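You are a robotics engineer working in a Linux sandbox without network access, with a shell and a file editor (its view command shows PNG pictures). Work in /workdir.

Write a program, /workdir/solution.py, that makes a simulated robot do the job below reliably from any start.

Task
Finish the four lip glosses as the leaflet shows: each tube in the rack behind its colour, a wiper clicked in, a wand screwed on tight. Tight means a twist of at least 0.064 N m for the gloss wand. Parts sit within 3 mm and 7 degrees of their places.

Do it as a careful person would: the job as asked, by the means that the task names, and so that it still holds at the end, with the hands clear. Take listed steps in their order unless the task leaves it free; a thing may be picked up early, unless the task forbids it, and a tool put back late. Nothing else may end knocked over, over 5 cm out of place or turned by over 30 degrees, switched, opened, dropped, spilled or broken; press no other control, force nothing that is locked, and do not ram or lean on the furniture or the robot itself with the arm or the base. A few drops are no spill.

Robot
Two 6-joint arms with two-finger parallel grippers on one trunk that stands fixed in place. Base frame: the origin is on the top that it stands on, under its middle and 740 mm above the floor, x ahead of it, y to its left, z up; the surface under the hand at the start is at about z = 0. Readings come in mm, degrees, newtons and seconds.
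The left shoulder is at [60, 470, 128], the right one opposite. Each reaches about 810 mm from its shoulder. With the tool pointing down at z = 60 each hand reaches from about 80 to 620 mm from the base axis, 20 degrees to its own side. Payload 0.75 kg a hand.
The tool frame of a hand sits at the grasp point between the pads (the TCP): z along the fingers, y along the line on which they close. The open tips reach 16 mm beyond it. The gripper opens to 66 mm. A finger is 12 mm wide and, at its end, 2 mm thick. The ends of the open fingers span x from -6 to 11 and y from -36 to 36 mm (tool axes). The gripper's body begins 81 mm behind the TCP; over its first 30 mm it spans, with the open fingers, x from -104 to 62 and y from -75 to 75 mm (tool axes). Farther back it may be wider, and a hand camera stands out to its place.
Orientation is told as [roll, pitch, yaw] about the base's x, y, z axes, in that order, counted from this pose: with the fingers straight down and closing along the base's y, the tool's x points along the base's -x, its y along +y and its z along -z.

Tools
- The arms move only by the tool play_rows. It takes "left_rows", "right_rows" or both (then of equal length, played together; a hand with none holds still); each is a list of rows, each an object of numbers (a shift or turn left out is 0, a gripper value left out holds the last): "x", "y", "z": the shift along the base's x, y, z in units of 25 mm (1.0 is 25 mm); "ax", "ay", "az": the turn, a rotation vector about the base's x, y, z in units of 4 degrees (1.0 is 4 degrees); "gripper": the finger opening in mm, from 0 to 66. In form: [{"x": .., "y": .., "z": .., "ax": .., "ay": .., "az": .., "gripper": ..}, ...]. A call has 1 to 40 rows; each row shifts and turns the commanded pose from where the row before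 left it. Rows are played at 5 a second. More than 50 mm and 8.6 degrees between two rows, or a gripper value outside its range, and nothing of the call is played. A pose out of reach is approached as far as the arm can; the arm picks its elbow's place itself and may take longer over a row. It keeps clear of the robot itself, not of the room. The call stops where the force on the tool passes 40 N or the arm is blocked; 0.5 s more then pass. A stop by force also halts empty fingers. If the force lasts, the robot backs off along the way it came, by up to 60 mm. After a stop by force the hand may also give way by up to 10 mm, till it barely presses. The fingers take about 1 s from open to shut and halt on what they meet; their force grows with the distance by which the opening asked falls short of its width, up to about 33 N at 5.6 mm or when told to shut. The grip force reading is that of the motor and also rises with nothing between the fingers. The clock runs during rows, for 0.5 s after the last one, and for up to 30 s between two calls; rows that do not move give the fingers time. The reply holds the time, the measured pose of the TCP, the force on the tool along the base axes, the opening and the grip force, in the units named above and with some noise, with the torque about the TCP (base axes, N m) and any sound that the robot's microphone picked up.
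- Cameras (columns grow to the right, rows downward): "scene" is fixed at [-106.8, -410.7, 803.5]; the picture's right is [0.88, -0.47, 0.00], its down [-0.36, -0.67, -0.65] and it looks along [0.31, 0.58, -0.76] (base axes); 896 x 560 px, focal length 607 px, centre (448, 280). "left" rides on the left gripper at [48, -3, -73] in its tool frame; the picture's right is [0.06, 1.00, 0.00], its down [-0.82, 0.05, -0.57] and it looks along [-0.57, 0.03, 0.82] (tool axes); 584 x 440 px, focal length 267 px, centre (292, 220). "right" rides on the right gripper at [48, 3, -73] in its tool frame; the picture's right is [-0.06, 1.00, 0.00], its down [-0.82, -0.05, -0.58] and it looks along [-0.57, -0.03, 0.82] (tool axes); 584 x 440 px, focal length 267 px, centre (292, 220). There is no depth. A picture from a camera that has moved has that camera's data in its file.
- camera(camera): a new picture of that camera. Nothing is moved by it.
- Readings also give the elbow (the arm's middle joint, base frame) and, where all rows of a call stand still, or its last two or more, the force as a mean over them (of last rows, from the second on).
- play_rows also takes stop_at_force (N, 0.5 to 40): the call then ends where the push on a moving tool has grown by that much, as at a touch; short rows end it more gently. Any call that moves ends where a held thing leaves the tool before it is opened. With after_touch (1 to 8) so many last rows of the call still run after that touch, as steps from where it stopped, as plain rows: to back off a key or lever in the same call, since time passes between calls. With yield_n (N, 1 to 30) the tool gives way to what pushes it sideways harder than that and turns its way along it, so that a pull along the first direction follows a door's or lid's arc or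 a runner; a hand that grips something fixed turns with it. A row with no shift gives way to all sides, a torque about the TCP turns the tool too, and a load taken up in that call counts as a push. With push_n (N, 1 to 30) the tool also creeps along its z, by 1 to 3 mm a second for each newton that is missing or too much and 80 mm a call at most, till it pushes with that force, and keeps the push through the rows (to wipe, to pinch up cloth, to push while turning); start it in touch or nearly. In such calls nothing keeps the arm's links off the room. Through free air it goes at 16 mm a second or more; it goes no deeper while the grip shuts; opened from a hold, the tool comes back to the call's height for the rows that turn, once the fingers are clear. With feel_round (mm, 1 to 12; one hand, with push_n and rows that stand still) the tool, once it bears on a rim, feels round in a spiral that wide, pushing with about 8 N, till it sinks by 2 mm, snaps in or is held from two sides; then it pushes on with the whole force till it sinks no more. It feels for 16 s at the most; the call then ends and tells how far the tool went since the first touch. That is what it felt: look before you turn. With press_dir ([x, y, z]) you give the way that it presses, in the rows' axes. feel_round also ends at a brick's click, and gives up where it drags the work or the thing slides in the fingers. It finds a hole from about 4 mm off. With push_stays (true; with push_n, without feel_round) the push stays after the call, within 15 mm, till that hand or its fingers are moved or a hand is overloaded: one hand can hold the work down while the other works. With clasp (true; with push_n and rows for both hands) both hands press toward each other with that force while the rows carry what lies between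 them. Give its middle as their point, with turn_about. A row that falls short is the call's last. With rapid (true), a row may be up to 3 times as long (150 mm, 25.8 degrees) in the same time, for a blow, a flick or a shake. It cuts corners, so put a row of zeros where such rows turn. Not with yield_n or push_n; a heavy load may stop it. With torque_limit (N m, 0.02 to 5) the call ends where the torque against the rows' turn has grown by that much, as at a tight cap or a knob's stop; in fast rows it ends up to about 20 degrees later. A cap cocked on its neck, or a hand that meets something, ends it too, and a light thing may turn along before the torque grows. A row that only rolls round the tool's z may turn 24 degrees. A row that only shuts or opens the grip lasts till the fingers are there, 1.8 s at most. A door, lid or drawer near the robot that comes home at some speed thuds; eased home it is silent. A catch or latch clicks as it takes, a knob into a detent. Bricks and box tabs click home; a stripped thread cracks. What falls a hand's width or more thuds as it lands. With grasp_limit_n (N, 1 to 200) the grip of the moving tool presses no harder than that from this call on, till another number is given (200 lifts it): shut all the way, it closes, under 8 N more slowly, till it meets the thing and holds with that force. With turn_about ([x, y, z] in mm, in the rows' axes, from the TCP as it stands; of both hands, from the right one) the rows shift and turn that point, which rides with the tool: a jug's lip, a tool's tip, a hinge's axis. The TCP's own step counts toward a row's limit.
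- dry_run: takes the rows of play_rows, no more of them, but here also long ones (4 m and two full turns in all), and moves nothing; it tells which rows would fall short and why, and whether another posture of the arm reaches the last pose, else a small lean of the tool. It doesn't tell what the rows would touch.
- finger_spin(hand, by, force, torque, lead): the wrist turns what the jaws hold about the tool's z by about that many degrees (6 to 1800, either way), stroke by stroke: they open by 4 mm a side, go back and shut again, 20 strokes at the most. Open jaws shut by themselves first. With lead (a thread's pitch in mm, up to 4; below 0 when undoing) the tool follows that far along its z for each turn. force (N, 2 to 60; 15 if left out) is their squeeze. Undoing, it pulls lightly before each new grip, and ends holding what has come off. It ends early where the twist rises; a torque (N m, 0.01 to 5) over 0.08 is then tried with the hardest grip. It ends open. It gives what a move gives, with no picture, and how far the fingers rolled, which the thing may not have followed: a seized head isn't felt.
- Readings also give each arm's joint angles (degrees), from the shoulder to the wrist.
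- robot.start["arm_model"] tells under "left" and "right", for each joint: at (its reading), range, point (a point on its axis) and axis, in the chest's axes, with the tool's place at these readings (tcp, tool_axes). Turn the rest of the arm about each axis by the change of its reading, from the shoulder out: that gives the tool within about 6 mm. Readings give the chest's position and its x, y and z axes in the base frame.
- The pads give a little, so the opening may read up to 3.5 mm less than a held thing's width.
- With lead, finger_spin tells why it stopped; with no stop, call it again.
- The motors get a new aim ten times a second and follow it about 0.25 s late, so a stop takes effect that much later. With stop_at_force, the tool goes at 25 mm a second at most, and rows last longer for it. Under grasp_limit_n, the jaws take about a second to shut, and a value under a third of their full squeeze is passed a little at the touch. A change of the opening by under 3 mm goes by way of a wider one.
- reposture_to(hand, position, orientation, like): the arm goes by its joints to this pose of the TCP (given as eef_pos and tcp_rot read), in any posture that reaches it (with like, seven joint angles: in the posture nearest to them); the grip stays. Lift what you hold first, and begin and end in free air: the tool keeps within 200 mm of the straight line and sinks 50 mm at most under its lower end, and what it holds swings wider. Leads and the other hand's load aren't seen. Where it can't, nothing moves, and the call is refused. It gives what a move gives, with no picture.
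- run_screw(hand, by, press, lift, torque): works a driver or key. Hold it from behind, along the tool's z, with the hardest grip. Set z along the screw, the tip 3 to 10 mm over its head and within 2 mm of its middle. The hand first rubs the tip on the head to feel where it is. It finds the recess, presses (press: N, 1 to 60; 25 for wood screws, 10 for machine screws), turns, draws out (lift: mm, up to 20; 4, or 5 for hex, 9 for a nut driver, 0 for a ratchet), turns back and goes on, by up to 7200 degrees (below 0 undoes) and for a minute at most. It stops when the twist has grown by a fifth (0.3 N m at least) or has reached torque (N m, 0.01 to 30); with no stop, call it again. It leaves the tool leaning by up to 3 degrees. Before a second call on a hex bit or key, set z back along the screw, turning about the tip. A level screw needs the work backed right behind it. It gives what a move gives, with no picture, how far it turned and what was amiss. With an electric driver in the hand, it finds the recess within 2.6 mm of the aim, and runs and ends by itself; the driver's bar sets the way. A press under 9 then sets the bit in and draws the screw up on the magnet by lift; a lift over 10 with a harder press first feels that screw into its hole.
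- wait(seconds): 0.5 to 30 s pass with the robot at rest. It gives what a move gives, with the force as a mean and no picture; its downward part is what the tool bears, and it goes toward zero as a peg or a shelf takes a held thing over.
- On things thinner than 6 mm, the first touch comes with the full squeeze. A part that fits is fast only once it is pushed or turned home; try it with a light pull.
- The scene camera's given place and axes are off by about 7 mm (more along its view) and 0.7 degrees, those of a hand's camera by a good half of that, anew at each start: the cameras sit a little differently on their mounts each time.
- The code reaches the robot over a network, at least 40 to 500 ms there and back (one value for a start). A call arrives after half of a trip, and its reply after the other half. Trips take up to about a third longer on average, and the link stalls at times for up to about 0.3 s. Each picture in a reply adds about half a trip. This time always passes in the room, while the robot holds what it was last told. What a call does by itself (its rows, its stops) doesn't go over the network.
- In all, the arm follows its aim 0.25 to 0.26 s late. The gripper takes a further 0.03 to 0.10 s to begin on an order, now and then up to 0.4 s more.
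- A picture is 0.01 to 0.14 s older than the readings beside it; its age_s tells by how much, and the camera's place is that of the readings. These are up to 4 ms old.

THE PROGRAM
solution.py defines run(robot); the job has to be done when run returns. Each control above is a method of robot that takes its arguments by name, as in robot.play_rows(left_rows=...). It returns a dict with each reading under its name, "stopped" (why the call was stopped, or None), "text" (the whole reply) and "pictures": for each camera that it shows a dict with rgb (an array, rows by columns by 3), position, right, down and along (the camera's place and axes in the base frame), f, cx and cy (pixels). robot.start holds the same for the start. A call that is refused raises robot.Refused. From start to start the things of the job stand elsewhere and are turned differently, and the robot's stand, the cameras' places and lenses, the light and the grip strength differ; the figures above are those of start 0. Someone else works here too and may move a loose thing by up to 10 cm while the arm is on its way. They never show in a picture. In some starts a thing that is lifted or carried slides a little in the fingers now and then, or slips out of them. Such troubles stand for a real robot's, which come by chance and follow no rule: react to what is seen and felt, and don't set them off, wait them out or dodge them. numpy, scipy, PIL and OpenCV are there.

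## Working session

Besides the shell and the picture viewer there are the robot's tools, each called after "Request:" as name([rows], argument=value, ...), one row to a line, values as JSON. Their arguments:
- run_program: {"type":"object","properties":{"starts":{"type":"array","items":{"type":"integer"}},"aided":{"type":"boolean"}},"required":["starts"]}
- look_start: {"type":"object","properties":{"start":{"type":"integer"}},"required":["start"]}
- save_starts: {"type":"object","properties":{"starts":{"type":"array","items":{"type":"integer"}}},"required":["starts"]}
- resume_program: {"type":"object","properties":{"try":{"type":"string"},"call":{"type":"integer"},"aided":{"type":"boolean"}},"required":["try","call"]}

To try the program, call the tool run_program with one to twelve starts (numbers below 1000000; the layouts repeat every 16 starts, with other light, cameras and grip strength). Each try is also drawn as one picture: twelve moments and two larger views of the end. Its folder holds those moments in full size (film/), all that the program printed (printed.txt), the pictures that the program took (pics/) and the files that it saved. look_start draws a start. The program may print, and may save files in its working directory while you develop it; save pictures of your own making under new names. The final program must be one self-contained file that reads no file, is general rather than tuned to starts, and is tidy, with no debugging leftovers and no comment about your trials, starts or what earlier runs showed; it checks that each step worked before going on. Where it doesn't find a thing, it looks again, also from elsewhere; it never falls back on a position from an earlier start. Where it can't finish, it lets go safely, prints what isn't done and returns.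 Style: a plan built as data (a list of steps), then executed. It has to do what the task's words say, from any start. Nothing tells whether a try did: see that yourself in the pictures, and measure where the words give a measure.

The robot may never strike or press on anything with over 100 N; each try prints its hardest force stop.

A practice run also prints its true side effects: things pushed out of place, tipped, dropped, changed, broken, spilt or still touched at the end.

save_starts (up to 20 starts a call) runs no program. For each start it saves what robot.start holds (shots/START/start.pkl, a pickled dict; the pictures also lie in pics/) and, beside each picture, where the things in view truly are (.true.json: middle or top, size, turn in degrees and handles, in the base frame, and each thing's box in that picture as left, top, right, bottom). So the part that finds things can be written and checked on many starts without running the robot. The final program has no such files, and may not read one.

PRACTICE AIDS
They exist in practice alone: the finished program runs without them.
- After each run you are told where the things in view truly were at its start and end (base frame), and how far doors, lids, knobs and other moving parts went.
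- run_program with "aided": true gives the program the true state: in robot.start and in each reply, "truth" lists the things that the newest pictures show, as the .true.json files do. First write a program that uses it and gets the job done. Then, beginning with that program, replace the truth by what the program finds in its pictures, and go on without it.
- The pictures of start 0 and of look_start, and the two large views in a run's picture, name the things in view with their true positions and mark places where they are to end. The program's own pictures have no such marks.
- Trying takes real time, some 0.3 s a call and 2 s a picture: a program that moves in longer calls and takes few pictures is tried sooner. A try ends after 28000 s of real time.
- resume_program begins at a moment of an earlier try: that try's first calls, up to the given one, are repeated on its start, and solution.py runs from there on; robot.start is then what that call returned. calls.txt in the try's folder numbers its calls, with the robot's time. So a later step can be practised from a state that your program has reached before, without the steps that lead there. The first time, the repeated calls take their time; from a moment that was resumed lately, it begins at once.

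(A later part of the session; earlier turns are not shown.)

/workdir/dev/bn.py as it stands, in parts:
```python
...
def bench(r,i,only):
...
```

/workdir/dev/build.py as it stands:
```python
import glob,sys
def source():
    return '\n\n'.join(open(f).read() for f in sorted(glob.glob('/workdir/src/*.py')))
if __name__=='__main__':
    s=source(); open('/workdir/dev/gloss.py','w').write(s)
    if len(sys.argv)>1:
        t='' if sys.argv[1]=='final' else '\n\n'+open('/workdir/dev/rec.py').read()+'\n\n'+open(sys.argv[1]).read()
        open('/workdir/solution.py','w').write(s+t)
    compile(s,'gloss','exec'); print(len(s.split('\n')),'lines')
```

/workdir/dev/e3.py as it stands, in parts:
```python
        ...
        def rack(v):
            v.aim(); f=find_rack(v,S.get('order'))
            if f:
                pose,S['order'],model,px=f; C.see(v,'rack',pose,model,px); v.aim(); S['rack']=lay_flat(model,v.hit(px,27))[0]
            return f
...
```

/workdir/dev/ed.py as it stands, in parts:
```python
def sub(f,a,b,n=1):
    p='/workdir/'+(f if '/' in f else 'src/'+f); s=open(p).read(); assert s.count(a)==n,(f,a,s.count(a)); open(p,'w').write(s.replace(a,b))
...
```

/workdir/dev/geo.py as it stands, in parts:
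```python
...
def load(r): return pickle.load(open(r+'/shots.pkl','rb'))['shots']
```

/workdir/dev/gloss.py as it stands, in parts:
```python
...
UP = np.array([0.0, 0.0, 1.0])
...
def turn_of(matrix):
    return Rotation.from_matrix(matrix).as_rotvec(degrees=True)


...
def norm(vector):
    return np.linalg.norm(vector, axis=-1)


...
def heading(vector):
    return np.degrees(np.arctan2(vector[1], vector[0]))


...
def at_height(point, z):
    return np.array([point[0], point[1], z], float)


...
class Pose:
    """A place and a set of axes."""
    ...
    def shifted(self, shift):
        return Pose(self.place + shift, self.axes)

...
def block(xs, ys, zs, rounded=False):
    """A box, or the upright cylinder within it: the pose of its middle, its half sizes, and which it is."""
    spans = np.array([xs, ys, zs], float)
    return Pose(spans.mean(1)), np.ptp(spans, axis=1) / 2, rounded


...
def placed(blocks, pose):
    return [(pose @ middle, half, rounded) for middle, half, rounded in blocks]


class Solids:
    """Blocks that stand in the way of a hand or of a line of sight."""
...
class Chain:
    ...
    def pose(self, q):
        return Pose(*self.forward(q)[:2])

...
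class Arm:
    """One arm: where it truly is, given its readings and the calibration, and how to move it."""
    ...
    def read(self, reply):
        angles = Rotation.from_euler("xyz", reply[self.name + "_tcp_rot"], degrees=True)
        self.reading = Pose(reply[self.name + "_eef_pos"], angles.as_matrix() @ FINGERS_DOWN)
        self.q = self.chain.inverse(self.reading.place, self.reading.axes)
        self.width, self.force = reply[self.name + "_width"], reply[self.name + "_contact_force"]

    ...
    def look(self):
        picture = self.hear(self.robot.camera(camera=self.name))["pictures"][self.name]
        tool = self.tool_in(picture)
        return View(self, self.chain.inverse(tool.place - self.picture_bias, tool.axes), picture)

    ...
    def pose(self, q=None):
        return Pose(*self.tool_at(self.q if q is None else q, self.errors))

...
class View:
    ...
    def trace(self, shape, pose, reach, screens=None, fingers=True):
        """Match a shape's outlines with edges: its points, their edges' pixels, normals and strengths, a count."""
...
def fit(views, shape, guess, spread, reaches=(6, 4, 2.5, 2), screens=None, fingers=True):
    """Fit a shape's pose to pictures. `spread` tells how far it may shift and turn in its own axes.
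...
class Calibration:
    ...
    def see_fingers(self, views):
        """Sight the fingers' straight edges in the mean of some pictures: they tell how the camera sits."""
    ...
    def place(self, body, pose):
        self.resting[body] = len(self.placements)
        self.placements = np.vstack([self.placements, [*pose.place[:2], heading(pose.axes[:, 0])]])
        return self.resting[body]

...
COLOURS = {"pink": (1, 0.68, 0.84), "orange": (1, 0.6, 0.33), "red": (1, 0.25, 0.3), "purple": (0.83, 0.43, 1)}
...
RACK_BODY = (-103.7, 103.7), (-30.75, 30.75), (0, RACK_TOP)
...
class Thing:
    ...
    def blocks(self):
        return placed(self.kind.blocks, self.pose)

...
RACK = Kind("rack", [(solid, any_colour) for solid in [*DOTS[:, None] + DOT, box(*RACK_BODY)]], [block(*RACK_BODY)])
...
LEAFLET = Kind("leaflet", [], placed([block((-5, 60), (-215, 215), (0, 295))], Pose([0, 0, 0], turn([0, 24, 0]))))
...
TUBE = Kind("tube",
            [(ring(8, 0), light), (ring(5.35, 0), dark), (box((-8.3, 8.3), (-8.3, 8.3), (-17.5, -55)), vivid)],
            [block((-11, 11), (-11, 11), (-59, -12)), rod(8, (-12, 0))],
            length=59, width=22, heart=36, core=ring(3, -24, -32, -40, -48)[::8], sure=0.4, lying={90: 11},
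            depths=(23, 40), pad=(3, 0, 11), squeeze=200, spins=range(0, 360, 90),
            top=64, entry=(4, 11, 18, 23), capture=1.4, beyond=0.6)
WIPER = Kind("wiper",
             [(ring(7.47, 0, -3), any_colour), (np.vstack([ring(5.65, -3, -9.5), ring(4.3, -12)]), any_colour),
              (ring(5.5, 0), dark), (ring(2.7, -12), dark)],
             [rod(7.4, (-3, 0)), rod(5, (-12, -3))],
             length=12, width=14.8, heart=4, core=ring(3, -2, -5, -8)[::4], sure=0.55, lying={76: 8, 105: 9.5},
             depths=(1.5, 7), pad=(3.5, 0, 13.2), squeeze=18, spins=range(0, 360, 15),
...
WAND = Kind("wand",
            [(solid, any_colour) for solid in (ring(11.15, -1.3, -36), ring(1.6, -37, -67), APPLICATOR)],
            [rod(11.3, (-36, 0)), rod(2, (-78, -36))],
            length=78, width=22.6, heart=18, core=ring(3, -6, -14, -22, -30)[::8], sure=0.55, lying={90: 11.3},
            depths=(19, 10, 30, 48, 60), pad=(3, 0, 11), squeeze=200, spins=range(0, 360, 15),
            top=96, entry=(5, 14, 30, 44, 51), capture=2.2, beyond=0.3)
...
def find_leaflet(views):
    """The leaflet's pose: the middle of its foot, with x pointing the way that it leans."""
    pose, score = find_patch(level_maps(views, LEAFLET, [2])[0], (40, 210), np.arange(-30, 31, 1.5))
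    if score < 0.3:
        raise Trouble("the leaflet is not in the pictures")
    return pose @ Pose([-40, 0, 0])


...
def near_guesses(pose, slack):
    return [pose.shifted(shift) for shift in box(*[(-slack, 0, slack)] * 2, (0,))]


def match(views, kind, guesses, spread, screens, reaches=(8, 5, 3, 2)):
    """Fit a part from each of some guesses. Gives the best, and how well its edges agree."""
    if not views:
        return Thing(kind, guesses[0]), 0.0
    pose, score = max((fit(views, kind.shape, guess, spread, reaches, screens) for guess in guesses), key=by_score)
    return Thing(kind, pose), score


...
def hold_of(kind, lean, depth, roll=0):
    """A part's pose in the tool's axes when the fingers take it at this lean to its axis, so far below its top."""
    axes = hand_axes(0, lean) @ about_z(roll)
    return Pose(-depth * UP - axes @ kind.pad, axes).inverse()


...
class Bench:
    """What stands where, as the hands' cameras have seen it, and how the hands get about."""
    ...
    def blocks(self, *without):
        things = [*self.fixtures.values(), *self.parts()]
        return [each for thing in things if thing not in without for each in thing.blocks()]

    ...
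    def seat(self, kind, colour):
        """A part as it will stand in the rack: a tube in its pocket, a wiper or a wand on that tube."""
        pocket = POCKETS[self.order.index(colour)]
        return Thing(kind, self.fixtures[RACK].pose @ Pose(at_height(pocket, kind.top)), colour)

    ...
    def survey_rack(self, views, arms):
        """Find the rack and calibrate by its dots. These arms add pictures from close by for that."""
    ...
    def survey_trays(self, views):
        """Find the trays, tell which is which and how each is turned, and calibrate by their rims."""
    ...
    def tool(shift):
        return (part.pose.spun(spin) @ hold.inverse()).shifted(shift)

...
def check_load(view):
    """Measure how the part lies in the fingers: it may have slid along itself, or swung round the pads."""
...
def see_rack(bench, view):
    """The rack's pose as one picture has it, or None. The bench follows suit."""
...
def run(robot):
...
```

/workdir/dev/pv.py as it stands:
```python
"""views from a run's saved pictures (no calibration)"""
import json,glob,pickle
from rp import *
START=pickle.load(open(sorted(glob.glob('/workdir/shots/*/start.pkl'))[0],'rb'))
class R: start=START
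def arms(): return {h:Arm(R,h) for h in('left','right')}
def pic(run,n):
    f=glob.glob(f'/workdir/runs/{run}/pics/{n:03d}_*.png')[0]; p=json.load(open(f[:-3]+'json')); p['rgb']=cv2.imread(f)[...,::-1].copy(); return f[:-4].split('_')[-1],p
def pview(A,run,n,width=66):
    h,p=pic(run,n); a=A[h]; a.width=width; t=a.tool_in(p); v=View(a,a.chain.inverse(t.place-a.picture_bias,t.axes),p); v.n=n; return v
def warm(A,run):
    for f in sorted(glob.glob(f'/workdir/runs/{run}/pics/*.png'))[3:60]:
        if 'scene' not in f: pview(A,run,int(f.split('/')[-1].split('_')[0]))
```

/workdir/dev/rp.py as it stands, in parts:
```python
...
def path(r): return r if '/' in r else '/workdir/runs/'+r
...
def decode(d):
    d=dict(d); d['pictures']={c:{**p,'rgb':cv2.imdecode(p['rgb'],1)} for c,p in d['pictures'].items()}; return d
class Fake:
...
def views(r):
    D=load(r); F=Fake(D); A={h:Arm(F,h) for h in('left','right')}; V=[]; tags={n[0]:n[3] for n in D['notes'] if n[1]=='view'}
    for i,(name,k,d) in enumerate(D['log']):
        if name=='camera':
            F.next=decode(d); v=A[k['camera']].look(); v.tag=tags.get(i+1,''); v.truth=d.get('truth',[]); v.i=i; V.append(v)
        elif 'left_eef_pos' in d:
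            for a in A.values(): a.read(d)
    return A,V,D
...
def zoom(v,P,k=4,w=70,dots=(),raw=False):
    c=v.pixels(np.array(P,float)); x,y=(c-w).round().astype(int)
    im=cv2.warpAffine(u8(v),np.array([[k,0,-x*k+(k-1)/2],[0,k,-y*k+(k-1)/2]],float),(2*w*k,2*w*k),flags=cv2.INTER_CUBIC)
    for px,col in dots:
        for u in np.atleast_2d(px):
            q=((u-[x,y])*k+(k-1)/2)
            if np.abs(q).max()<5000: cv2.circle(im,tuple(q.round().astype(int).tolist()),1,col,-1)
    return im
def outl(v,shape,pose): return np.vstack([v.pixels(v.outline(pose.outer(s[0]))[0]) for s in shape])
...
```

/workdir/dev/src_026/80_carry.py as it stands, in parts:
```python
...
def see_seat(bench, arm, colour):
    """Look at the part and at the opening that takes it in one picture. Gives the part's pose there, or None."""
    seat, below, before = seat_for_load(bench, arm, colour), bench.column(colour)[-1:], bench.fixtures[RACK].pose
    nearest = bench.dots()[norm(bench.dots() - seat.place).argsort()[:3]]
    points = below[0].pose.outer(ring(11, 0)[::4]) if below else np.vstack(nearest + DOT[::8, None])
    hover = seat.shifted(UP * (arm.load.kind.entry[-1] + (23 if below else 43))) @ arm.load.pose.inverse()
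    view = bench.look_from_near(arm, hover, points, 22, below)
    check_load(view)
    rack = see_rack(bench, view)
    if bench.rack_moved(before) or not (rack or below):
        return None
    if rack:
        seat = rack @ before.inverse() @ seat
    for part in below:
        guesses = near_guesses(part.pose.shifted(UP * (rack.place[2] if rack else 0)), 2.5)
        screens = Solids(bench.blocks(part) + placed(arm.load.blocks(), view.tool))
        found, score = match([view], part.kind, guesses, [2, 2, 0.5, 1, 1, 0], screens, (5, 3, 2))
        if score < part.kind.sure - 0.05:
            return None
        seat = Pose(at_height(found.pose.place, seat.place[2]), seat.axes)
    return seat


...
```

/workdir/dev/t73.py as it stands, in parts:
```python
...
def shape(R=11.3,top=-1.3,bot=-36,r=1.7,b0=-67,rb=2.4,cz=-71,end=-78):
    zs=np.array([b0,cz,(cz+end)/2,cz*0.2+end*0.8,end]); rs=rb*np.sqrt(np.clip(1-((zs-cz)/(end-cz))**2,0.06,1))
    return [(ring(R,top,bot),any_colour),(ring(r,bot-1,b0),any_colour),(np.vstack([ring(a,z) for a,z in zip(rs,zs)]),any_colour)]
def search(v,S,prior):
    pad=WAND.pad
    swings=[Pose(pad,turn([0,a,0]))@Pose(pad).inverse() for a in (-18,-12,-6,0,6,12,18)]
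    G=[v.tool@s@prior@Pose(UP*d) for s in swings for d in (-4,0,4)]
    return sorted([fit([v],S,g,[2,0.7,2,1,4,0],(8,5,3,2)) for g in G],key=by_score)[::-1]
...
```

View /tmp/s.png

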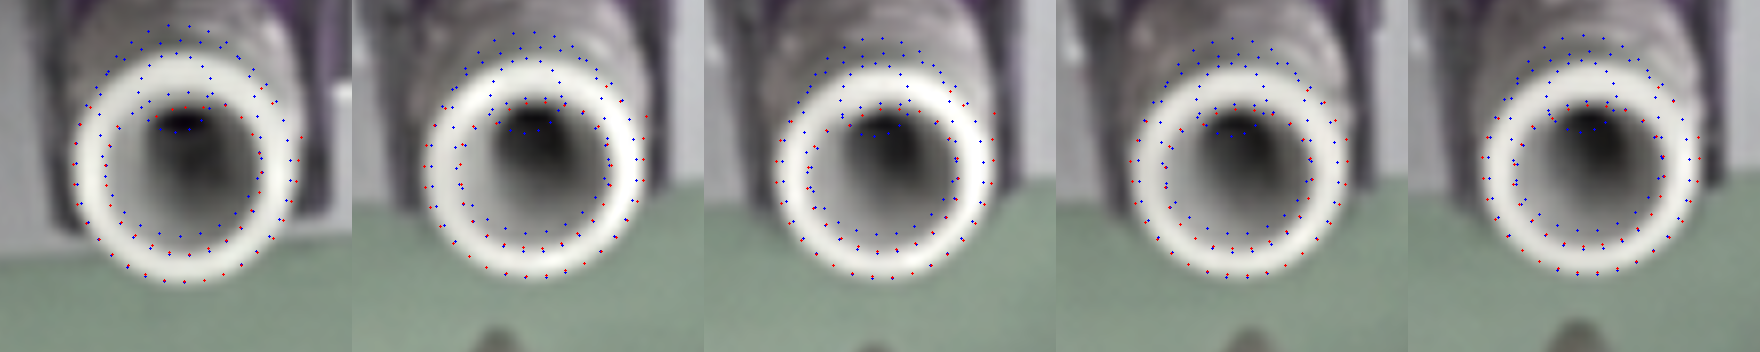

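Request:
save_starts(starts=[171,161])

```text
shots/171: start.pkl, pics/000_scene.true.json, pics/000_right.true.json, pics/000_left.true.json
shots/161: start.pkl, pics/000_scene.true.json, pics/000_right.true.json, pics/000_left.true.json
```

```bash
cd /workdir/runs/026_start171; ls pics | grep png | sort -n | head -60 | tr '\n' ' '
```

```text
000_left.png 000_right.png 000_scene.png 004_left.png 006_left.png 009_left.png 011_left.png 014_left.png 016_left.png 019_left.png 021_left.png 025_right.png 028_right.png 031_right.png 033_right.png 036_right.png 038_right.png 041_right.png 043_right.png 046_right.png 049_right.png 051_right.png 056_right.png 060_left.png 063_left.png 067_left.png 070_left.png 074_right.png 077_right.png 081_right.png 085_left.png 087_left.png 091_left.png 093_left.png 096_left.png 106_left.png 108_left.png 121_left.png 124_left.png 126_left.png 136_left.png 138_left.png 151_left.png 153_left.png 155_left.png 163_left.png 165_left.png 184_left.png 197_left.png 199_left.png 201_left.png 210_left.png 212_left.png 228_left.png 230_left.png 232_left.png 244_left.png 246_left.png 266_left.png 270_right.png 
```

```bash
cd /workdir/dev; export OMP_NUM_THREADS=1; cat >> pv.py <<'EOF'
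class Pics:
    """replay of a run from its pictures alone"""
    def __init__(s,run):
        s.run=run; R.start=pickle.load(open('/workdir/shots/%s/start.pkl'%run.split('start')[1],'rb')); s.B=Bench(R); s.A={a.name:a for a in s.B.arms}
        s.N=[n for n in sorted(int(f.split('/')[-1].split('_')[0]) for f in glob.glob(f'/workdir/runs/{run}/pics/*.png')) if n]
    def view(s,n,width=66):
        v=pview(s.A,s.run,n,width); v.arm.q=v.q; return v
    def first(s):
        B=s.B; C=list(s.N); views=[]
        for arm in B.arms:
            views+=[s.view(C.pop(0)) for _ in range(8)]; B.calibration.see_fingers(views[-8:])
        B.look_round=lambda arm,p,n,height=0:[s.view(C.pop(0)) for _ in range(n)]
        B.survey_rack(views,B.arms[::-1]); B.survey_trays(views); B.fixtures[LEAFLET]=Thing(LEAFLET,find_leaflet(views)); s.views=views
EOF
cat > t85.py <<'EOF'
from pv import *
P=Pics('026_start171'); P.first(); B=P.B; arm=P.A['right']
print(B.order,B.fixtures[RACK].pose.place,heading(B.fixtures[RACK].pose.axes[:,0]),arm.errors)
for c in COLOURS:
    for k in (TUBE,WIPER)+((WAND,) if c!='purple' else ()): B.mounted[k,c]=B.seat(k,c)
ims=[]
for n in (548,550,566,568,570,572,574,576):
    v=P.view(n,21); 
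    if not arm.load:
        fits=[]
        for lean in (0,10,20,30,40,50):
            h=hold_of(WAND,lean,19); fits.append((fit([v],WAND.shape,v.tool@h,[2,.7,2,1,4,0])[1],lean,h))
        arm.load=Thing(WAND,max(fits,key=by_cost)[2]); print('lean',max(fits,key=by_cost)[:2])
    check_load(v); before=B.fixtures[RACK].pose; rack=see_rack(B,v); part=B.mounted[WIPER,'purple']
    print(n,'q',v.q.round(),'rack',None if not rack else (rack.place,turn_of(rack.axes)),'wiper',part.pose.place)
    guesses=near_guesses(part.pose.shifted(UP*(rack.place[2] if rack else 0)),2.5)
    scr=Solids(B.blocks(part)+placed(arm.load.blocks(),v.tool))
    f,s=match([v],WIPER,guesses,[2,2,.5,1,1,0],scr,(5,3,2)); t=v.trace(WIPER.shape,f.pose,2,scr)
    print('   found',f.pose.place,'score %.2f'%s,'count',t[4],len(t[0]))
    ims.append(zoom(v,part.pose.place,4,55,[(outl(v,WIPER.shape[:1],part.pose),(0,0,255)),(outl(v,WIPER.shape[:1],f.pose),(255,0,0)),(outl(v,RACK.shape,rack or before),(0,255,0))]))
cv2.imwrite('/tmp/s.png',np.vstack([np.hstack(ims[:4]),np.hstack(ims[4:])])[...,::-1])
EOF
timeout 400 python t85.py
```

```text
['pink', 'orange', 'red', 'purple'] [274.24   5.09   0.  ] 62.670024200453554 [ 0.7   0.37 -0.66 -2.48 -0.12  0.56  0.06  0.49 -0.    1.23 -0.63  1.47 -3.68  0.38  0.45  0.4 ]
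lean (np.float64(0.9008513577808546), 20)
548 q [67. 25. 64.  1. 70.  4.] rack (array([274.16,   4.67,  -0.47]), array([-0.05,  0.08, 62.63])) wiper [302.21  77.98  68.5 ]
   found [302.33  77.36  67.94] score 0.90 count 23 23
550 q [66. 36. 50.  1. 73.  3.] rack (array([274.3 ,   4.64,  -0.9 ]), array([-0.04,  0.05, 62.77])) wiper [302.17  78.02  68.5 ]
   found [302.48  77.55  67.4 ] score 0.83 count 52 50
566 q [66. 37. 48.  1. 74.  3.] rack (array([274.56,   4.94,  -0.57]), array([-0.03,  0.04, 62.76])) wiper [302.44  78.31  68.5 ]
   found [302.51  82.36  67.87] score 0.79 count 51 50
568 q [66. 26. 65.  1. 69.  4.] rack (array([274.49,   4.63,  -0.59]), array([-0.05,  0.08, 62.64])) wiper [302.52  77.95  68.5 ]
   found [300.06  78.15  67.92] score 0.48 count 17.2 10
570 q [66. 36. 50.  1. 73.  4.] rack (array([274.47,   4.45,  -0.86]), array([-0.04,  0.06, 62.83])) wiper [302.26  77.86  68.5 ]
   found [302.34  81.88  67.62] score 0.80 count 49 49
572 q [66. 26. 66.  1. 69.  4.] rack (array([274.17,   4.78,  -0.73]), array([-0.06,  0.07, 62.67])) wiper [302.16  78.12  68.5 ]
   found [299.81  78.54  67.79] score 0.51 count 17.6 10
574 q [66. 36. 50.  1. 73.  4.] rack (array([274.51,   4.66,  -0.75]), array([-0.03,  0.05, 62.86])) wiper [302.26  78.08  68.5 ]
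   found [302.36  82.09  67.69] score 0.79 count 50 49
576 q [66. 26. 66.  1. 69.  4.] rack (array([274.37,   4.94,  -0.55]), array([-0.07,  0.09, 62.68])) wiper [302.36  78.28  68.5 ]
   found [302.83  76.7   67.99] score 0.42 count 17.2 13
```

View /tmp/s.png

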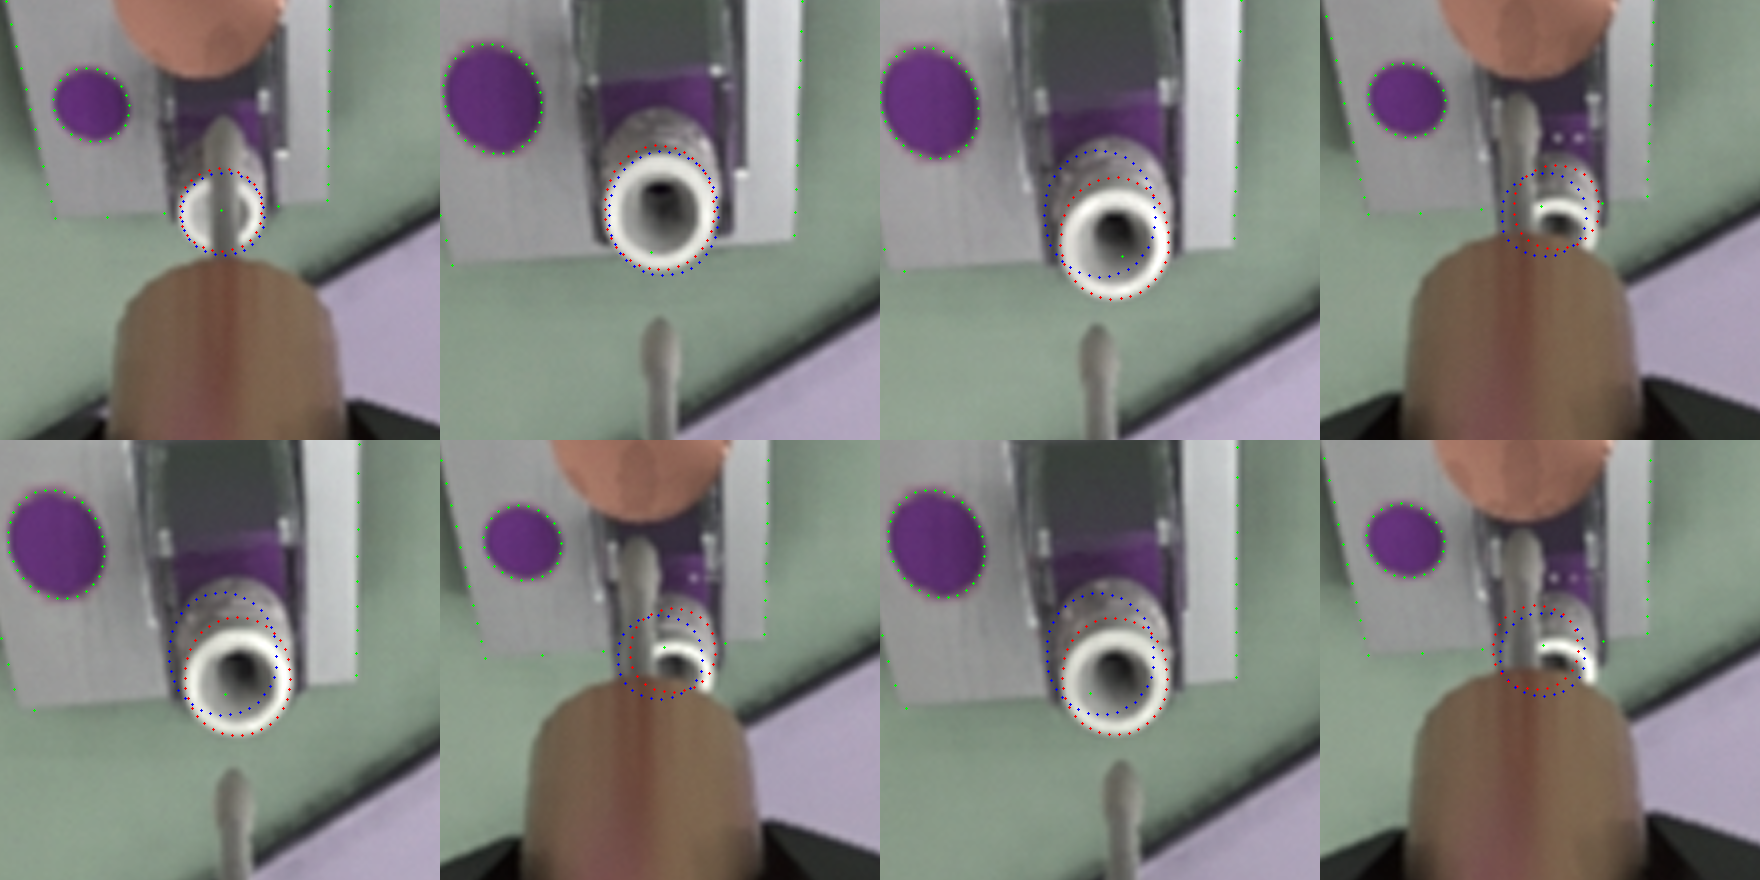

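```bash
cd /workdir/dev; cat rec.py; echo ------; cat trace.py; echo -----; diff trace.py trace_fault.py; cd ../runs; for r in 026_*; do echo $r $(awk '$4=="camera"{printf "%d ", $1-p-1; p=$1}' $r/calls.txt | cut -d' ' -f25-); done
```

```text
import pickle as _pk, time as _tm, traceback as _tb
np.set_printoptions(precision=2,suppress=True,linewidth=190)
class Rec:
    def __init__(s,robot):
        s._r=robot; s.start=robot.start; s.Refused=robot.Refused; s.log=[]; s.notes=[]; s.truth=robot.start.get('truth'); s.t0=_tm.time(); s.time=0
        s.start=dict(robot.start); s.start.pop('truth',None)
    def __getattr__(s,name):
        def f(**k):
            r=getattr(s._r,name)(**k); d=dict(r)
            if 'time_s' in d: s.time=d['time_s']
            if d.get('truth'): s.truth=d['truth']
            if d.get('pictures'):
                d['pictures']={c:{**p,'rgb':cv2.imencode('.png',np.ascontiguousarray(p['rgb']),[cv2.IMWRITE_PNG_COMPRESSION,1])[1]} for c,p in d['pictures'].items()}
            s.log.append((name,k,d)); r=dict(r); r.pop('truth',None); return r
        return f
    def note(s,*a): s.notes.append((len(s.log),)+a)
    def save(s):
        _pk.dump(dict(start=s._r.start,log=s.log,notes=s.notes),open('rec.pkl','wb')); print('real %.0f cpu %.0f robot %.0f calls %d'%(_tm.time()-s.t0,_tm.process_time(),s.time,len(s.log)))
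------
# ---- development tracer
_R=None; _depth=[0]; _tf=None; _B=[None]
def _say(*a):
    _tf.write('%4d %6.0f %s%s\n'%(len(_R.log),_R.time,'  '*_depth[0],' '.join(str(x) for x in a))); _tf.flush()
def _near(kind,c):
    T=[t for t in (_R.truth or []) if kind.name in t['name'] and ('tray' in kind.name)==('tray' in t['name'])]
    if not T: return ''
    t=min(T,key=lambda t:norm(np.array(t['centre'])-c)); return 'err%s tilt%s'%((c-np.array(t['centre'])).round(1),t.get('tilt'))
def _fmt(x):
    if isinstance(x,Thing):
        c=x.pose.outer([0,0,-getattr(x.kind,'length',-27)/2])
        return '<%s %s %s ax%s %s>'%(x.kind.name,x.colour or '',x.pose.place.round(1),x.pose.axis.round(2),_near(x.kind,c))
    if isinstance(x,Pose): return 'P%s%s'%(x.place.round(1),x.axis.round(2))
    if isinstance(x,Kind): return x.name
    if isinstance(x,Arm): return x.name
    if isinstance(x,View): return 'view%d'%x.i
    if isinstance(x,Bench) or isinstance(x,Solids) or callable(x): return ''
    if isinstance(x,Grasp):
        if x.part is None: return 'none'
        return 'cost %.1f %s %s lean %.0f spin %s n%d open %.0f'%(x.cost,_fmt(x.arm),_fmt(x.part),np.degrees(np.arctan2(-x.hold.axis[0],-x.hold.axis[2])),x.spin,10*len(x.ways[0])+len(x.ways[-1]),x.opening)
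    if isinstance(x,(list,tuple)): return '['+' '.join(_fmt(y) for y in x[:5])+']'
    if isinstance(x,np.ndarray): return str(x.round(1)) if x.size<8 else 'arr'
    if isinstance(x,(float,np.floating)): return '%.2f'%x
    return str(x)
def _wrap(owner,name,before=True,after=None):
    f=owner[name] if isinstance(owner,dict) else getattr(owner,name)
    def g(*a,**k):
        if before: _say(name,*[_fmt(x) for x in a if not (isinstance(x,list) and len(x)>5)])
        _depth[0]+=1
        try: r=f(*a,**k)
        except Exception as e:
            _depth[0]-=1; _say(name,'RAISED',repr(e)); raise
        _depth[0]-=1
        if after: 
            t=after(r,*a,**k)
            if t is not None: _say(name,'->',t)
        return r
    g.__name__=name
    if isinstance(owner,dict): owner[name]=g
    else: setattr(owner,name,g)
def _install():
    G=globals()
    def look(v,arm):
        v.i=len(_R.log)-1; _R.note('view',arm.name,'',arm.errors)
    _wrap(Arm,'look',False,look)
    def mt(r,views,kind,*a,**k):
        if len(views)==1: _R.note('match',views[0].i,kind.name,r[0].pose.place,r[0].pose.axes,r[1],views[0].errors); return '%s %s %.2f'%(_fmt(views[0]),_fmt(r[0]),r[1])
    _wrap(G,'match',False,mt)
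    def sv(r,B,*a,**k):
        _B[0]=B; _R.note('bench',[(t.kind.name,t.colour,t.stray,t.pose.place,t.pose.axes) for t in [*B.fixtures.values(),*B.loose,*B.mounted.values()]],[a.errors for a in B.arms])
        return ''.join('\n'+' '*16+_fmt(t)+' stray'*t.stray for t in [*B.fixtures.values(),*B.loose])+''.join('\n'+' '*16+str(a.errors.round(2)) for a in B.arms)
    _wrap(Bench,'survey',True,sv)
    _wrap(Bench,'examine',True,lambda r,B,*a:'%d views, last loose %s'%(len(r),_fmt(B.loose[-1]) if B.loose else ''))
    _wrap(Arm,'settle',False,lambda r,arm,goal,point,*a,**k:arm.miss(goal,point).round(1))
    _wrap(Arm,'grip',False,lambda r,arm,*a,**k:'%s: %.1f'%(a,r))
    def call(r,arm,rows,**k):
        d=_R.log[-1][2]
        if r or d.get('heard'): return '%s STOP %s f%s heard %s'%(arm.name,str(r)[:70],d[arm.name+'_contact_force'],d.get('heard'))
    _wrap(Arm,'call',False,call)
    res=lambda r,*a,**k:_fmt(r)
    for n in ('choose_grasp','match_stray','see_rack','see_seat','free_rolls','release'): _wrap(G,n,False,res)
    for n in ('mount','click','tighten','find_seat','set_down','let_go','take'): _wrap(G,n,True)
    _wrap(G,'check_load',False,lambda r,view:_fmt(view.arm.load.pose))
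    _wrap(G,'let_in',False,lambda r,B,arm,seat:'%s off %s'%(r,((arm.pose()@arm.load.pose).place-seat.place).round(1)))
_src_run=run
def run(robot):
    global _R,_tf
    _R=Rec(robot); _tf=open('trace.txt','w'); _install()
    if '_fault' in globals(): _fault()
    try: _src_run(_R)
    except Exception: _tb.print_exc(); _say(_tb.format_exc())
    finally: _R.save()
-----
72a73,90
> 
> def _fault():
>     import os,random
>     rnd=random.Random(int(os.getcwd().split('start')[-1]))
>     plan={k:(rnd.randrange(4),*rnd.choice([(1,0.6),(1,1),(2,0.4),(2,0.7),(2,1),(3,1)])) for k in ('tube','wiper','wand')}
>     _say('FAULT plan',plan)
>     state=dict(load=None,n=collections.Counter(),calls=0); call=Arm.call
>     def g(arm,rows,**k):
>         if not arm.load or 'grasp_limit_n' in k: return call(arm,rows,**k)
>         name=arm.load.kind.name
>         if arm.load is not state['load']: state['load']=arm.load; state['n'][name]+=1; state['calls']=0
>         state['calls']+=1; nth,at,part=plan[name]
>         if state['n'][name]!=nth+1 or state['calls']!=at: return call(arm,rows,**k)
>         call(arm,rows[:max(1,int(len(rows)*part))],**k)
>         call(arm,[{'gripper':arm.width+6},{'x':0.},{'x':0.},{'gripper':0.}])
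>         _say('FAULT dropped',name,arm.pose().place.round())
>         return 'the held thing left the tool'
>     Arm.call=g
026_start160 2 1 2 1 1 1 2 1 8 1 9 13 1 1 7 1 11 1 1 6 1 13 1 1 6 1 14 14 11 15 1 1 6 1 10 1 1 4 1 10 1 7 1 11 1 9 1 14 1 6 1 12 1 14 1 7 1 11 2 1 9 1 19 2 1 10 1 11 2 1 6 1 18 2 29 30 32
026_start161 2 1 2 2 1 2 1 1 1 1 1 6 1 15 1 1 7 1 8 7 15 11 12 1 1 6 1 14 1 1 8 1 12 1 1 6 1 16 1 1 6 9 1 2 1 1 6 1 13 14 13 10 9 10 10 1 6 1 6 1 10 1 1 7 1 9 9 17 1 11 1 12 15 1 1 1 1 5 1 13 1 1 8 1 20 1 1 6 1 16 1 1 6 1 11 2 70 30 38
026_start162 2 1 2 2 1 6 1 10 1 1 6 1 19 1 1 13 1 10 1 1 9 1 11 1 1 6 1 18 1 9 1 4 1 14 1 8 1 8 1 6 11 9 1 8 1 5 1 11 1 10 1 6 1 15 1 1 9 1 19 1 1 6 1 11 20 1 1 6 1 1 20 2 38 36 35
026_start163 2 1 2 2 1 2 1 1 6 1 14 1 1 7 1 15 11 1 1 6 1 6 18 1 1 10 1 14 1 1 8 1 10 2 11 1 4 1 10 1 12 1 5 1 10 1 1 6 1 11 1 10 1 6 1 12 1 1 14 1 10 1 1 10 1 20 1 1 6 1 15 1 31 30 36
026_start164 2 2 1 9 1 15 1 1 8 1 13 1 1 7 1 12 1 1 7 1 11 1 1 5 1 15 6 7 10 1 15 1 4 1 12 1 11 1 7 1 15 1 1 4 1 9 1 7 1 17 12 1 2 1 1 5 1 13 1 1 14 1 12 2 1 7 1 21 1 1 7 1 13 2 33 32 32
026_start165 2 1 2 2 1 6 1 12 1 1 7 1 18 1 1 10 1 15 11 1 1 7 1 18 1 1 5 1 13 1 13 1 8 1 8 10 1 12 1 6 1 8 8 1 11 1 6 1 13 2 8 1 11 14 1 1 1 1 5 1 19 1 1 6 1 15 1 1 7 1 12 1 1 9 1 15 1 37 32 32
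026_start166 2 1 2 2 1 8 1 11 1 1 7 1 11 1 1 9 1 13 13 1 1 6 1 15 17 13 1 1 9 1 13 1 7 1 6 1 17 1 7 1 5 1 12 1 7 1 5 1 14 10 1 12 1 7 1 15 21 2 1 14 1 13 2 1 9 1 14 12 1 1 7 1 13 20 2 32 29 30
026_start167 2 1 2 2 1 2 1 1 6 1 15 1 1 6 1 14 1 1 9 1 19 1 1 6 1 15 1 1 8 1 10 1 8 1 10 1 8 7 10 7 11 1 15 1 8 1 15 10 1 10 1 6 1 14 16 10 2 8 1 7 1 20 1 1 6 1 16 1 1 8 1 14 1 1 12 1 16 2 30 31 34
026_start168 1 1 2 1 1 11 1 1 18 1 1 6 1 11 1 1 8 1 14 1 1 6 1 17 1 1 5 1 9 8 8 9 1 8 1 5 1 10 1 14 1 7 1 7 11 1 1 4 1 8 9 1 9 1 9 1 17 1 1 6 1 14 1 1 6 1 9 17 17 1 1 14 1 13 10 13 2 31 30 28
026_start169 1 1 2 1 1 10 1 12 1 1 7 1 14 19 1 1 9 1 11 2 1 6 1 19 1 1 4 1 11 1 15 1 13 1 9 1 12 1 4 1 14 13 3 7 1 5 1 9 11 2 6 1 6 1 13 13 1 1 6 1 9 15 1 1 6 1 12 1 1 5 1 12 2 38 36 35
026_start170 2 1 2 2 1 9 1 7 13 1 1 6 1 13 1 1 9 1 11 11 1 1 7 1 10 15 1 1 4 1 12 1 10 1 8 1 10 1 1 5 1 13 15 1 10 1 5 1 10 1 10 1 8 15 1 1 1 1 9 1 18 1 1 10 12 1 1 1 1 9 1 14 15 1 1 7 1 15 12 1 1 9 1 15 2 29 30 31
026_start171 2 1 2 2 1 2 1 1 8 1 11 1 1 8 1 11 1 1 6 1 16 11 1 1 7 1 14 1 1 10 1 18 2 7 1 6 1 17 1 7 1 7 1 16 1 8 1 5 1 8 14 1 1 1 10 1 6 12 1 1 1 1 6 1 12 1 1 11 1 11 1 1 7 1 12 1 1 14 1 14 1 1 1 1 1 2 20 1 1 1 1 1 1 1 2 1 1 1 1 1 1 1 1 1 2 1 1 9 1 1 1 1 1 1 2 20 1 1 1 1 1 1 1 2 1 1 1 1 1 1 1 1 1 2 1 1 7 1 1 1 1 1 1 2 13 1 1 1 1 1 1 1 2 1 1 1 1 1 1 1 1 1 1 1 3 1 1 1 2 1 2 1 1 7 1 1 1 1 1 1 2 12 1 1 1 1 1 1 1 2 1 1 1 1 1 1 1 1 1 2 1 1 7 1 1 1 15 16 19 1 35 35 28
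```

```bash
cd /workdir/runs; for r in 025_* 023_* 020_* 021_*; do [ -f $r/trace.txt ] && awk -v r=$r '/ mount /{k=$4} /set_down/{k="down"} /let_in ->/{ $1="";$2=""; print r,k,$0}' $r/trace.txt; done > /tmp/letin.txt; for k in tube wiper wand; do echo $k $(grep " $k " /tmp/letin.txt | grep -c True) $(grep " $k " /tmp/letin.txt | grep -c False); done; grep " wand " /tmp/letin.txt | grep False | head -70; echo; grep " wand " /tmp/letin.txt | grep True | awk '{print $NF}' | tr -d ']' | sort -n | tr '\n' ' '
```

```text
tube 98 87
wiper 99 58
wand 81 40
025_start108 wand   let_in -> False off [ 0.4 1. 49.2]
025_start108 wand   let_in -> False off [ 0. 0.1 49.2]
025_start110 wand   let_in -> False off [-0.6 -0.2 40.1]
025_start110 wand   let_in -> False off [ 0.6 0.8 52.9]
025_start113 wand   let_in -> False off [ 1.1 0.1 25.1]
025_start114 wand   let_in -> False off [ 0.6 0.6 27.2]
025_start114 wand   let_in -> False off [ 0.5 -0.2 26.6]
025_start114 wand   let_in -> False off [ 0.1 0.9 25.3]
020_start68 wand   let_in -> False off [ 0.4 -0.9 50.2]
020_start69 wand   let_in -> False off [-0.3 0.4 40.2]
020_start70 wand   let_in -> False off [-0.2 -0.6 41.7]
020_start71 wand   let_in -> False off [ 0.8 0.3 51.1]
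020_start71 wand   let_in -> False off [ 0.9 1.1 40.8]
020_start74 wand   let_in -> False off [ 0.2 -0.9 41.8]
020_start74 wand   let_in -> False off [ 0.7 0.4 41.6]
020_start75 wand   let_in -> False off [ 0.5 0.3 40.3]
020_start75 wand   let_in -> False off [ 0.6 -0.9 25.1]
020_start77 wand   let_in -> False off [ 1. 1.1 24.8]
020_start77 wand   let_in -> False off [-0. -0.1 40.4]
020_start77 wand   let_in -> False off [ 0.4 1.1 49.9]
020_start77 wand   let_in -> False off [ 0.6 0.1 49.2]
021_start76 wand   let_in -> False off [ 0.9 0.2 50.5]
021_start76 wand   let_in -> False off [ 0. -0.3 40.8]
021_start78 wand   let_in -> False off [ 0.2 0.1 40.3]
021_start79 wand   let_in -> False off [-0.9 -1.3 40. ]
021_start82 wand   let_in -> False off [-0. 0.3 25.9]
021_start82 wand   let_in -> False off [-1.2 -0.8 25.2]
021_start82 wand   let_in -> False off [ 0.1 -0.1 25.9]
021_start82 wand   let_in -> False off [ 0.6 0.4 52.4]
021_start85 wand   let_in -> False off [ 0.6 1.3 42.1]
021_start86 wand   let_in -> False off [ 1.2 -0.4 50.2]
021_start86 wand   let_in -> False off [-0.9 -1. 51. ]
021_start86 wand   let_in -> False off [-1.1 -1.5 26.4]
021_start95 wand   let_in -> False off [-1.8 0.6 40.7]
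021_start95 wand   let_in -> False off [ 3.8 2.1 37. ]
021_start95 wand   let_in -> False off [-0.1 3.7 38.5]
021_start95 wand   let_in -> False off [ 1.2 5.9 37.3]
021_start95 wand   let_in -> False off [ 1.9 3. 35.2]
021_start95 wand   let_in -> False off [ 1.5 2.7 38.9]
021_start95 wand   let_in -> False off [-1. 2.7 37.9]

-0.4 -0.3 -0.2      0.2 0.2 0.3 0.4 0.4 0.5 0.5 0.6 0.7 0.9 1.1 1.1 1.1 1.1 1.1 1.1 1.2 1.2 1.2 1.2 1.2 1.3 1.3 1.3 1.4 1.4 1.4 1.6 1.6 1.6 1.6 1.6 1.7 1.7 1.7 1.7 1.8 1.8 1.8 1.9 1.9 1.9 1.9 2.1 2.1 2.2 2.2 2.2 2.3 2.3 2.3 2.4 2.4 2.7 2.7 2.7 2.8 2.8 2.8 2.9 3.7 3.7 4.1 5.3 5.6 6.5 11.1 11.5 11.9 12.5 12.8 24.2 24.5 
```

```bash
cd /workdir/dev; export OMP_NUM_THREADS=1; python - <<'EOF'
from ed import *
sub('80_carry.py','''        guesses = near_guesses(part.pose.shifted(UP * (rack.place[2] if rack else 0)), 2.5)
''','''        upright = bench.seat(part.kind, colour).pose.shifted(UP * (rack.place[2] if rack else 0))
        guesses = near_guesses(upright, 2.5) + near_guesses(upright, 5)      # a tube can lean in its pocket
''')
EOF
python build.py; ls -la ../runs/025_*/rec.pkl; cat > t86.py <<'EOF'
from rp import *
import re
for r in sys.argv[1:]:
    D=load(r); F=Fake(D); A={h:Arm(F,h) for h in('left','right')}
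    L=open(path(r)+'/trace.txt').read().split('\n'); want=set()
    for i,l in enumerate(L):
        if 'see_seat ->' in l and 'match ->' in L[i-1]: want.add(int(re.search(r'view(\d+)',L[i-1]).group(1)))
    notes={n[2]:n for n in D['notes'] if n[1]=='match' and n[2] in want}; out=[]
    for i,(name,k,d) in enumerate(D['log']):
        if name=='camera' and (i in notes or i<40):
            a=A[k['camera']]
            if i in notes: a.errors=notes[i][7]
            F.next=decode(d); v=a.look()
            if i not in notes: continue
            _,_,_,kn,p,ax,sc,_=notes[i]; kind={'tube':TUBE,'wiper':WIPER}[kn]; g=Pose(p,ax)
            scr=Solids(placed([block(*RACK_BODY)],Pose(at_height(p,0),ax))+(Thing(TUBE,g.shifted(-4.5*UP)).blocks() if kind is WIPER else []))
            f1,s1=match([v],kind,near_guesses(g,2.5),[2,2,.5,1,1,0],scr,(5,3,2)); res=[]
            far=[fit([v],kind.shape,h,[2,2,.5,1,1,0],(5,3,2),scr) for h in near_guesses(g,5)+near_guesses(g,7)]
            wrong=max([s for f,s in far if norm(f.place-f1.pose.place)>1.5]+[0])
            out.append('%s %.2f/%.2f%s'%(kn[0],s1,wrong,'!!' if wrong>s1-0.08 else ''))
        elif 'left_eef_pos' in d:
            for a in A.values(): a.read(d)
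    print(r,' '.join(out),flush=True)
EOF
(timeout 280 python t86.py 025_start108 025_start110 025_start111 025_start112 025_start113 > /tmp/a.txt 2>&1 &); timeout 280 python t86.py 025_start114 025_start117 025_start119 025_start132 025_start135; sleep 8; cat /tmp/a.txt
```

```text
2027 lines
-rw-r--r-- 1 agent agent 103143350 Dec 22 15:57 ../runs/025_start108/rec.pkl
-rw-r--r-- 1 agent agent 309908313 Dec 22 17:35 ../runs/025_start109/rec.pkl
-rw-r--r-- 1 agent agent  80085158 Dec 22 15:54 ../runs/025_start110/rec.pkl
-rw-r--r-- 1 agent agent  71343931 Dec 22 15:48 ../runs/025_start111/rec.pkl
-rw-r--r-- 1 agent agent  17578933 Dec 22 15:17 ../runs/025_start112/rec.pkl
-rw-r--r-- 1 agent agent 110868507 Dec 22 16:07 ../runs/025_start113/rec.pkl
-rw-r--r-- 1 agent agent 109132837 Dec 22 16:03 ../runs/025_start114/rec.pkl
-rw-r--r-- 1 agent agent  84031370 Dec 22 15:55 ../runs/025_start117/rec.pkl
-rw-r--r-- 1 agent agent  45149481 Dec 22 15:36 ../runs/025_start119/rec.pkl
-rw-r--r-- 1 agent agent  22083120 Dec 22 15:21 ../runs/025_start132/rec.pkl
-rw-r--r-- 1 agent agent  43257860 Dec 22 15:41 ../runs/025_start135/rec.pkl
-rw-r--r-- 1 agent agent  43452132 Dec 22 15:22 ../runs/025_start148/rec.pkl
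025_start114 t 0.63/0.23 t 0.67/0.25 t 0.63/0.24 w 0.95/0.42 w 0.94/0.44 w 0.90/0.45 w 0.93/0.48 w 0.90/0.45 w 0.92/0.45
025_start117 t 0.65/0.28 t 0.66/0.39 t 0.50/0.32 t 0.51/0.30 t 0.48/0.27 t 0.71/0.26 t 0.71/0.23 t 0.69/0.30 t 0.62/0.32 t 0.63/0.27 t 0.65/0.18 t 0.65/0.16 t 0.64/0.18 w 0.92/0.44 w 0.92/0.45 w 0.95/0.54 w 0.93/0.47
025_start119 
025_start132 
025_start135 
025_start108 t 0.68/0.26 t 0.71/0.34 t 0.71/0.30 t 0.70/0.38 t 0.69/0.31 t 0.72/0.29 t 0.71/0.31 t 0.69/0.36 t 0.71/0.33 t 0.72/0.34 t 0.75/0.26 t 0.73/0.24 t 0.67/0.35 t 0.68/0.32 t 0.67/0.32 t 0.67/0.32 w 0.92/0.47 w 0.90/0.48 w 0.91/0.46 w 0.90/0.49 w 0.92/0.44
025_start110 t 0.61/0.26 t 0.61/0.32 t 0.63/0.28 t 0.66/0.33 t 0.60/0.19 w 0.92/0.50 w 0.92/0.49 w 0.92/0.49 w 0.91/0.50 w 0.89/0.52 w 0.79/0.43 w 0.90/0.39 w 0.89/0.42
025_start111 t 0.68/0.26 t 0.66/0.27 t 0.60/0.24 t 0.71/0.21 t 0.52/0.33 w 0.94/0.45 w 0.93/0.42 w 0.95/0.42 w 0.91/0.38
025_start112 
025_start113 t 0.75/0.28 t 0.47/0.25 t 0.45/0.24 t 0.70/0.31 t 0.69/0.36 w 0.89/0.35 w 0.86/0.39 w 0.90/0.39 w 0.82/0.35 w 0.87/0.41 w 0.82/0.40 w 0.80/0.40 w 0.85/0.43 w 0.75/0.40
```

```bash
cd /workdir/dev; python build.py final; python lint.py | grep -v "undefined top"; rm -rf src_027; cp -r ../src src_027; cp ../solution.py solution_027_final.py; df -h /workdir /tmp | cat
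```

```text
2027 lines
unused ['run']
long []
Filesystem      Size  Used Avail Use% Mounted on
/dev/vda        252G  6.3G   75G   8% /
/dev/vda        252G  6.3G   75G   8% /
```

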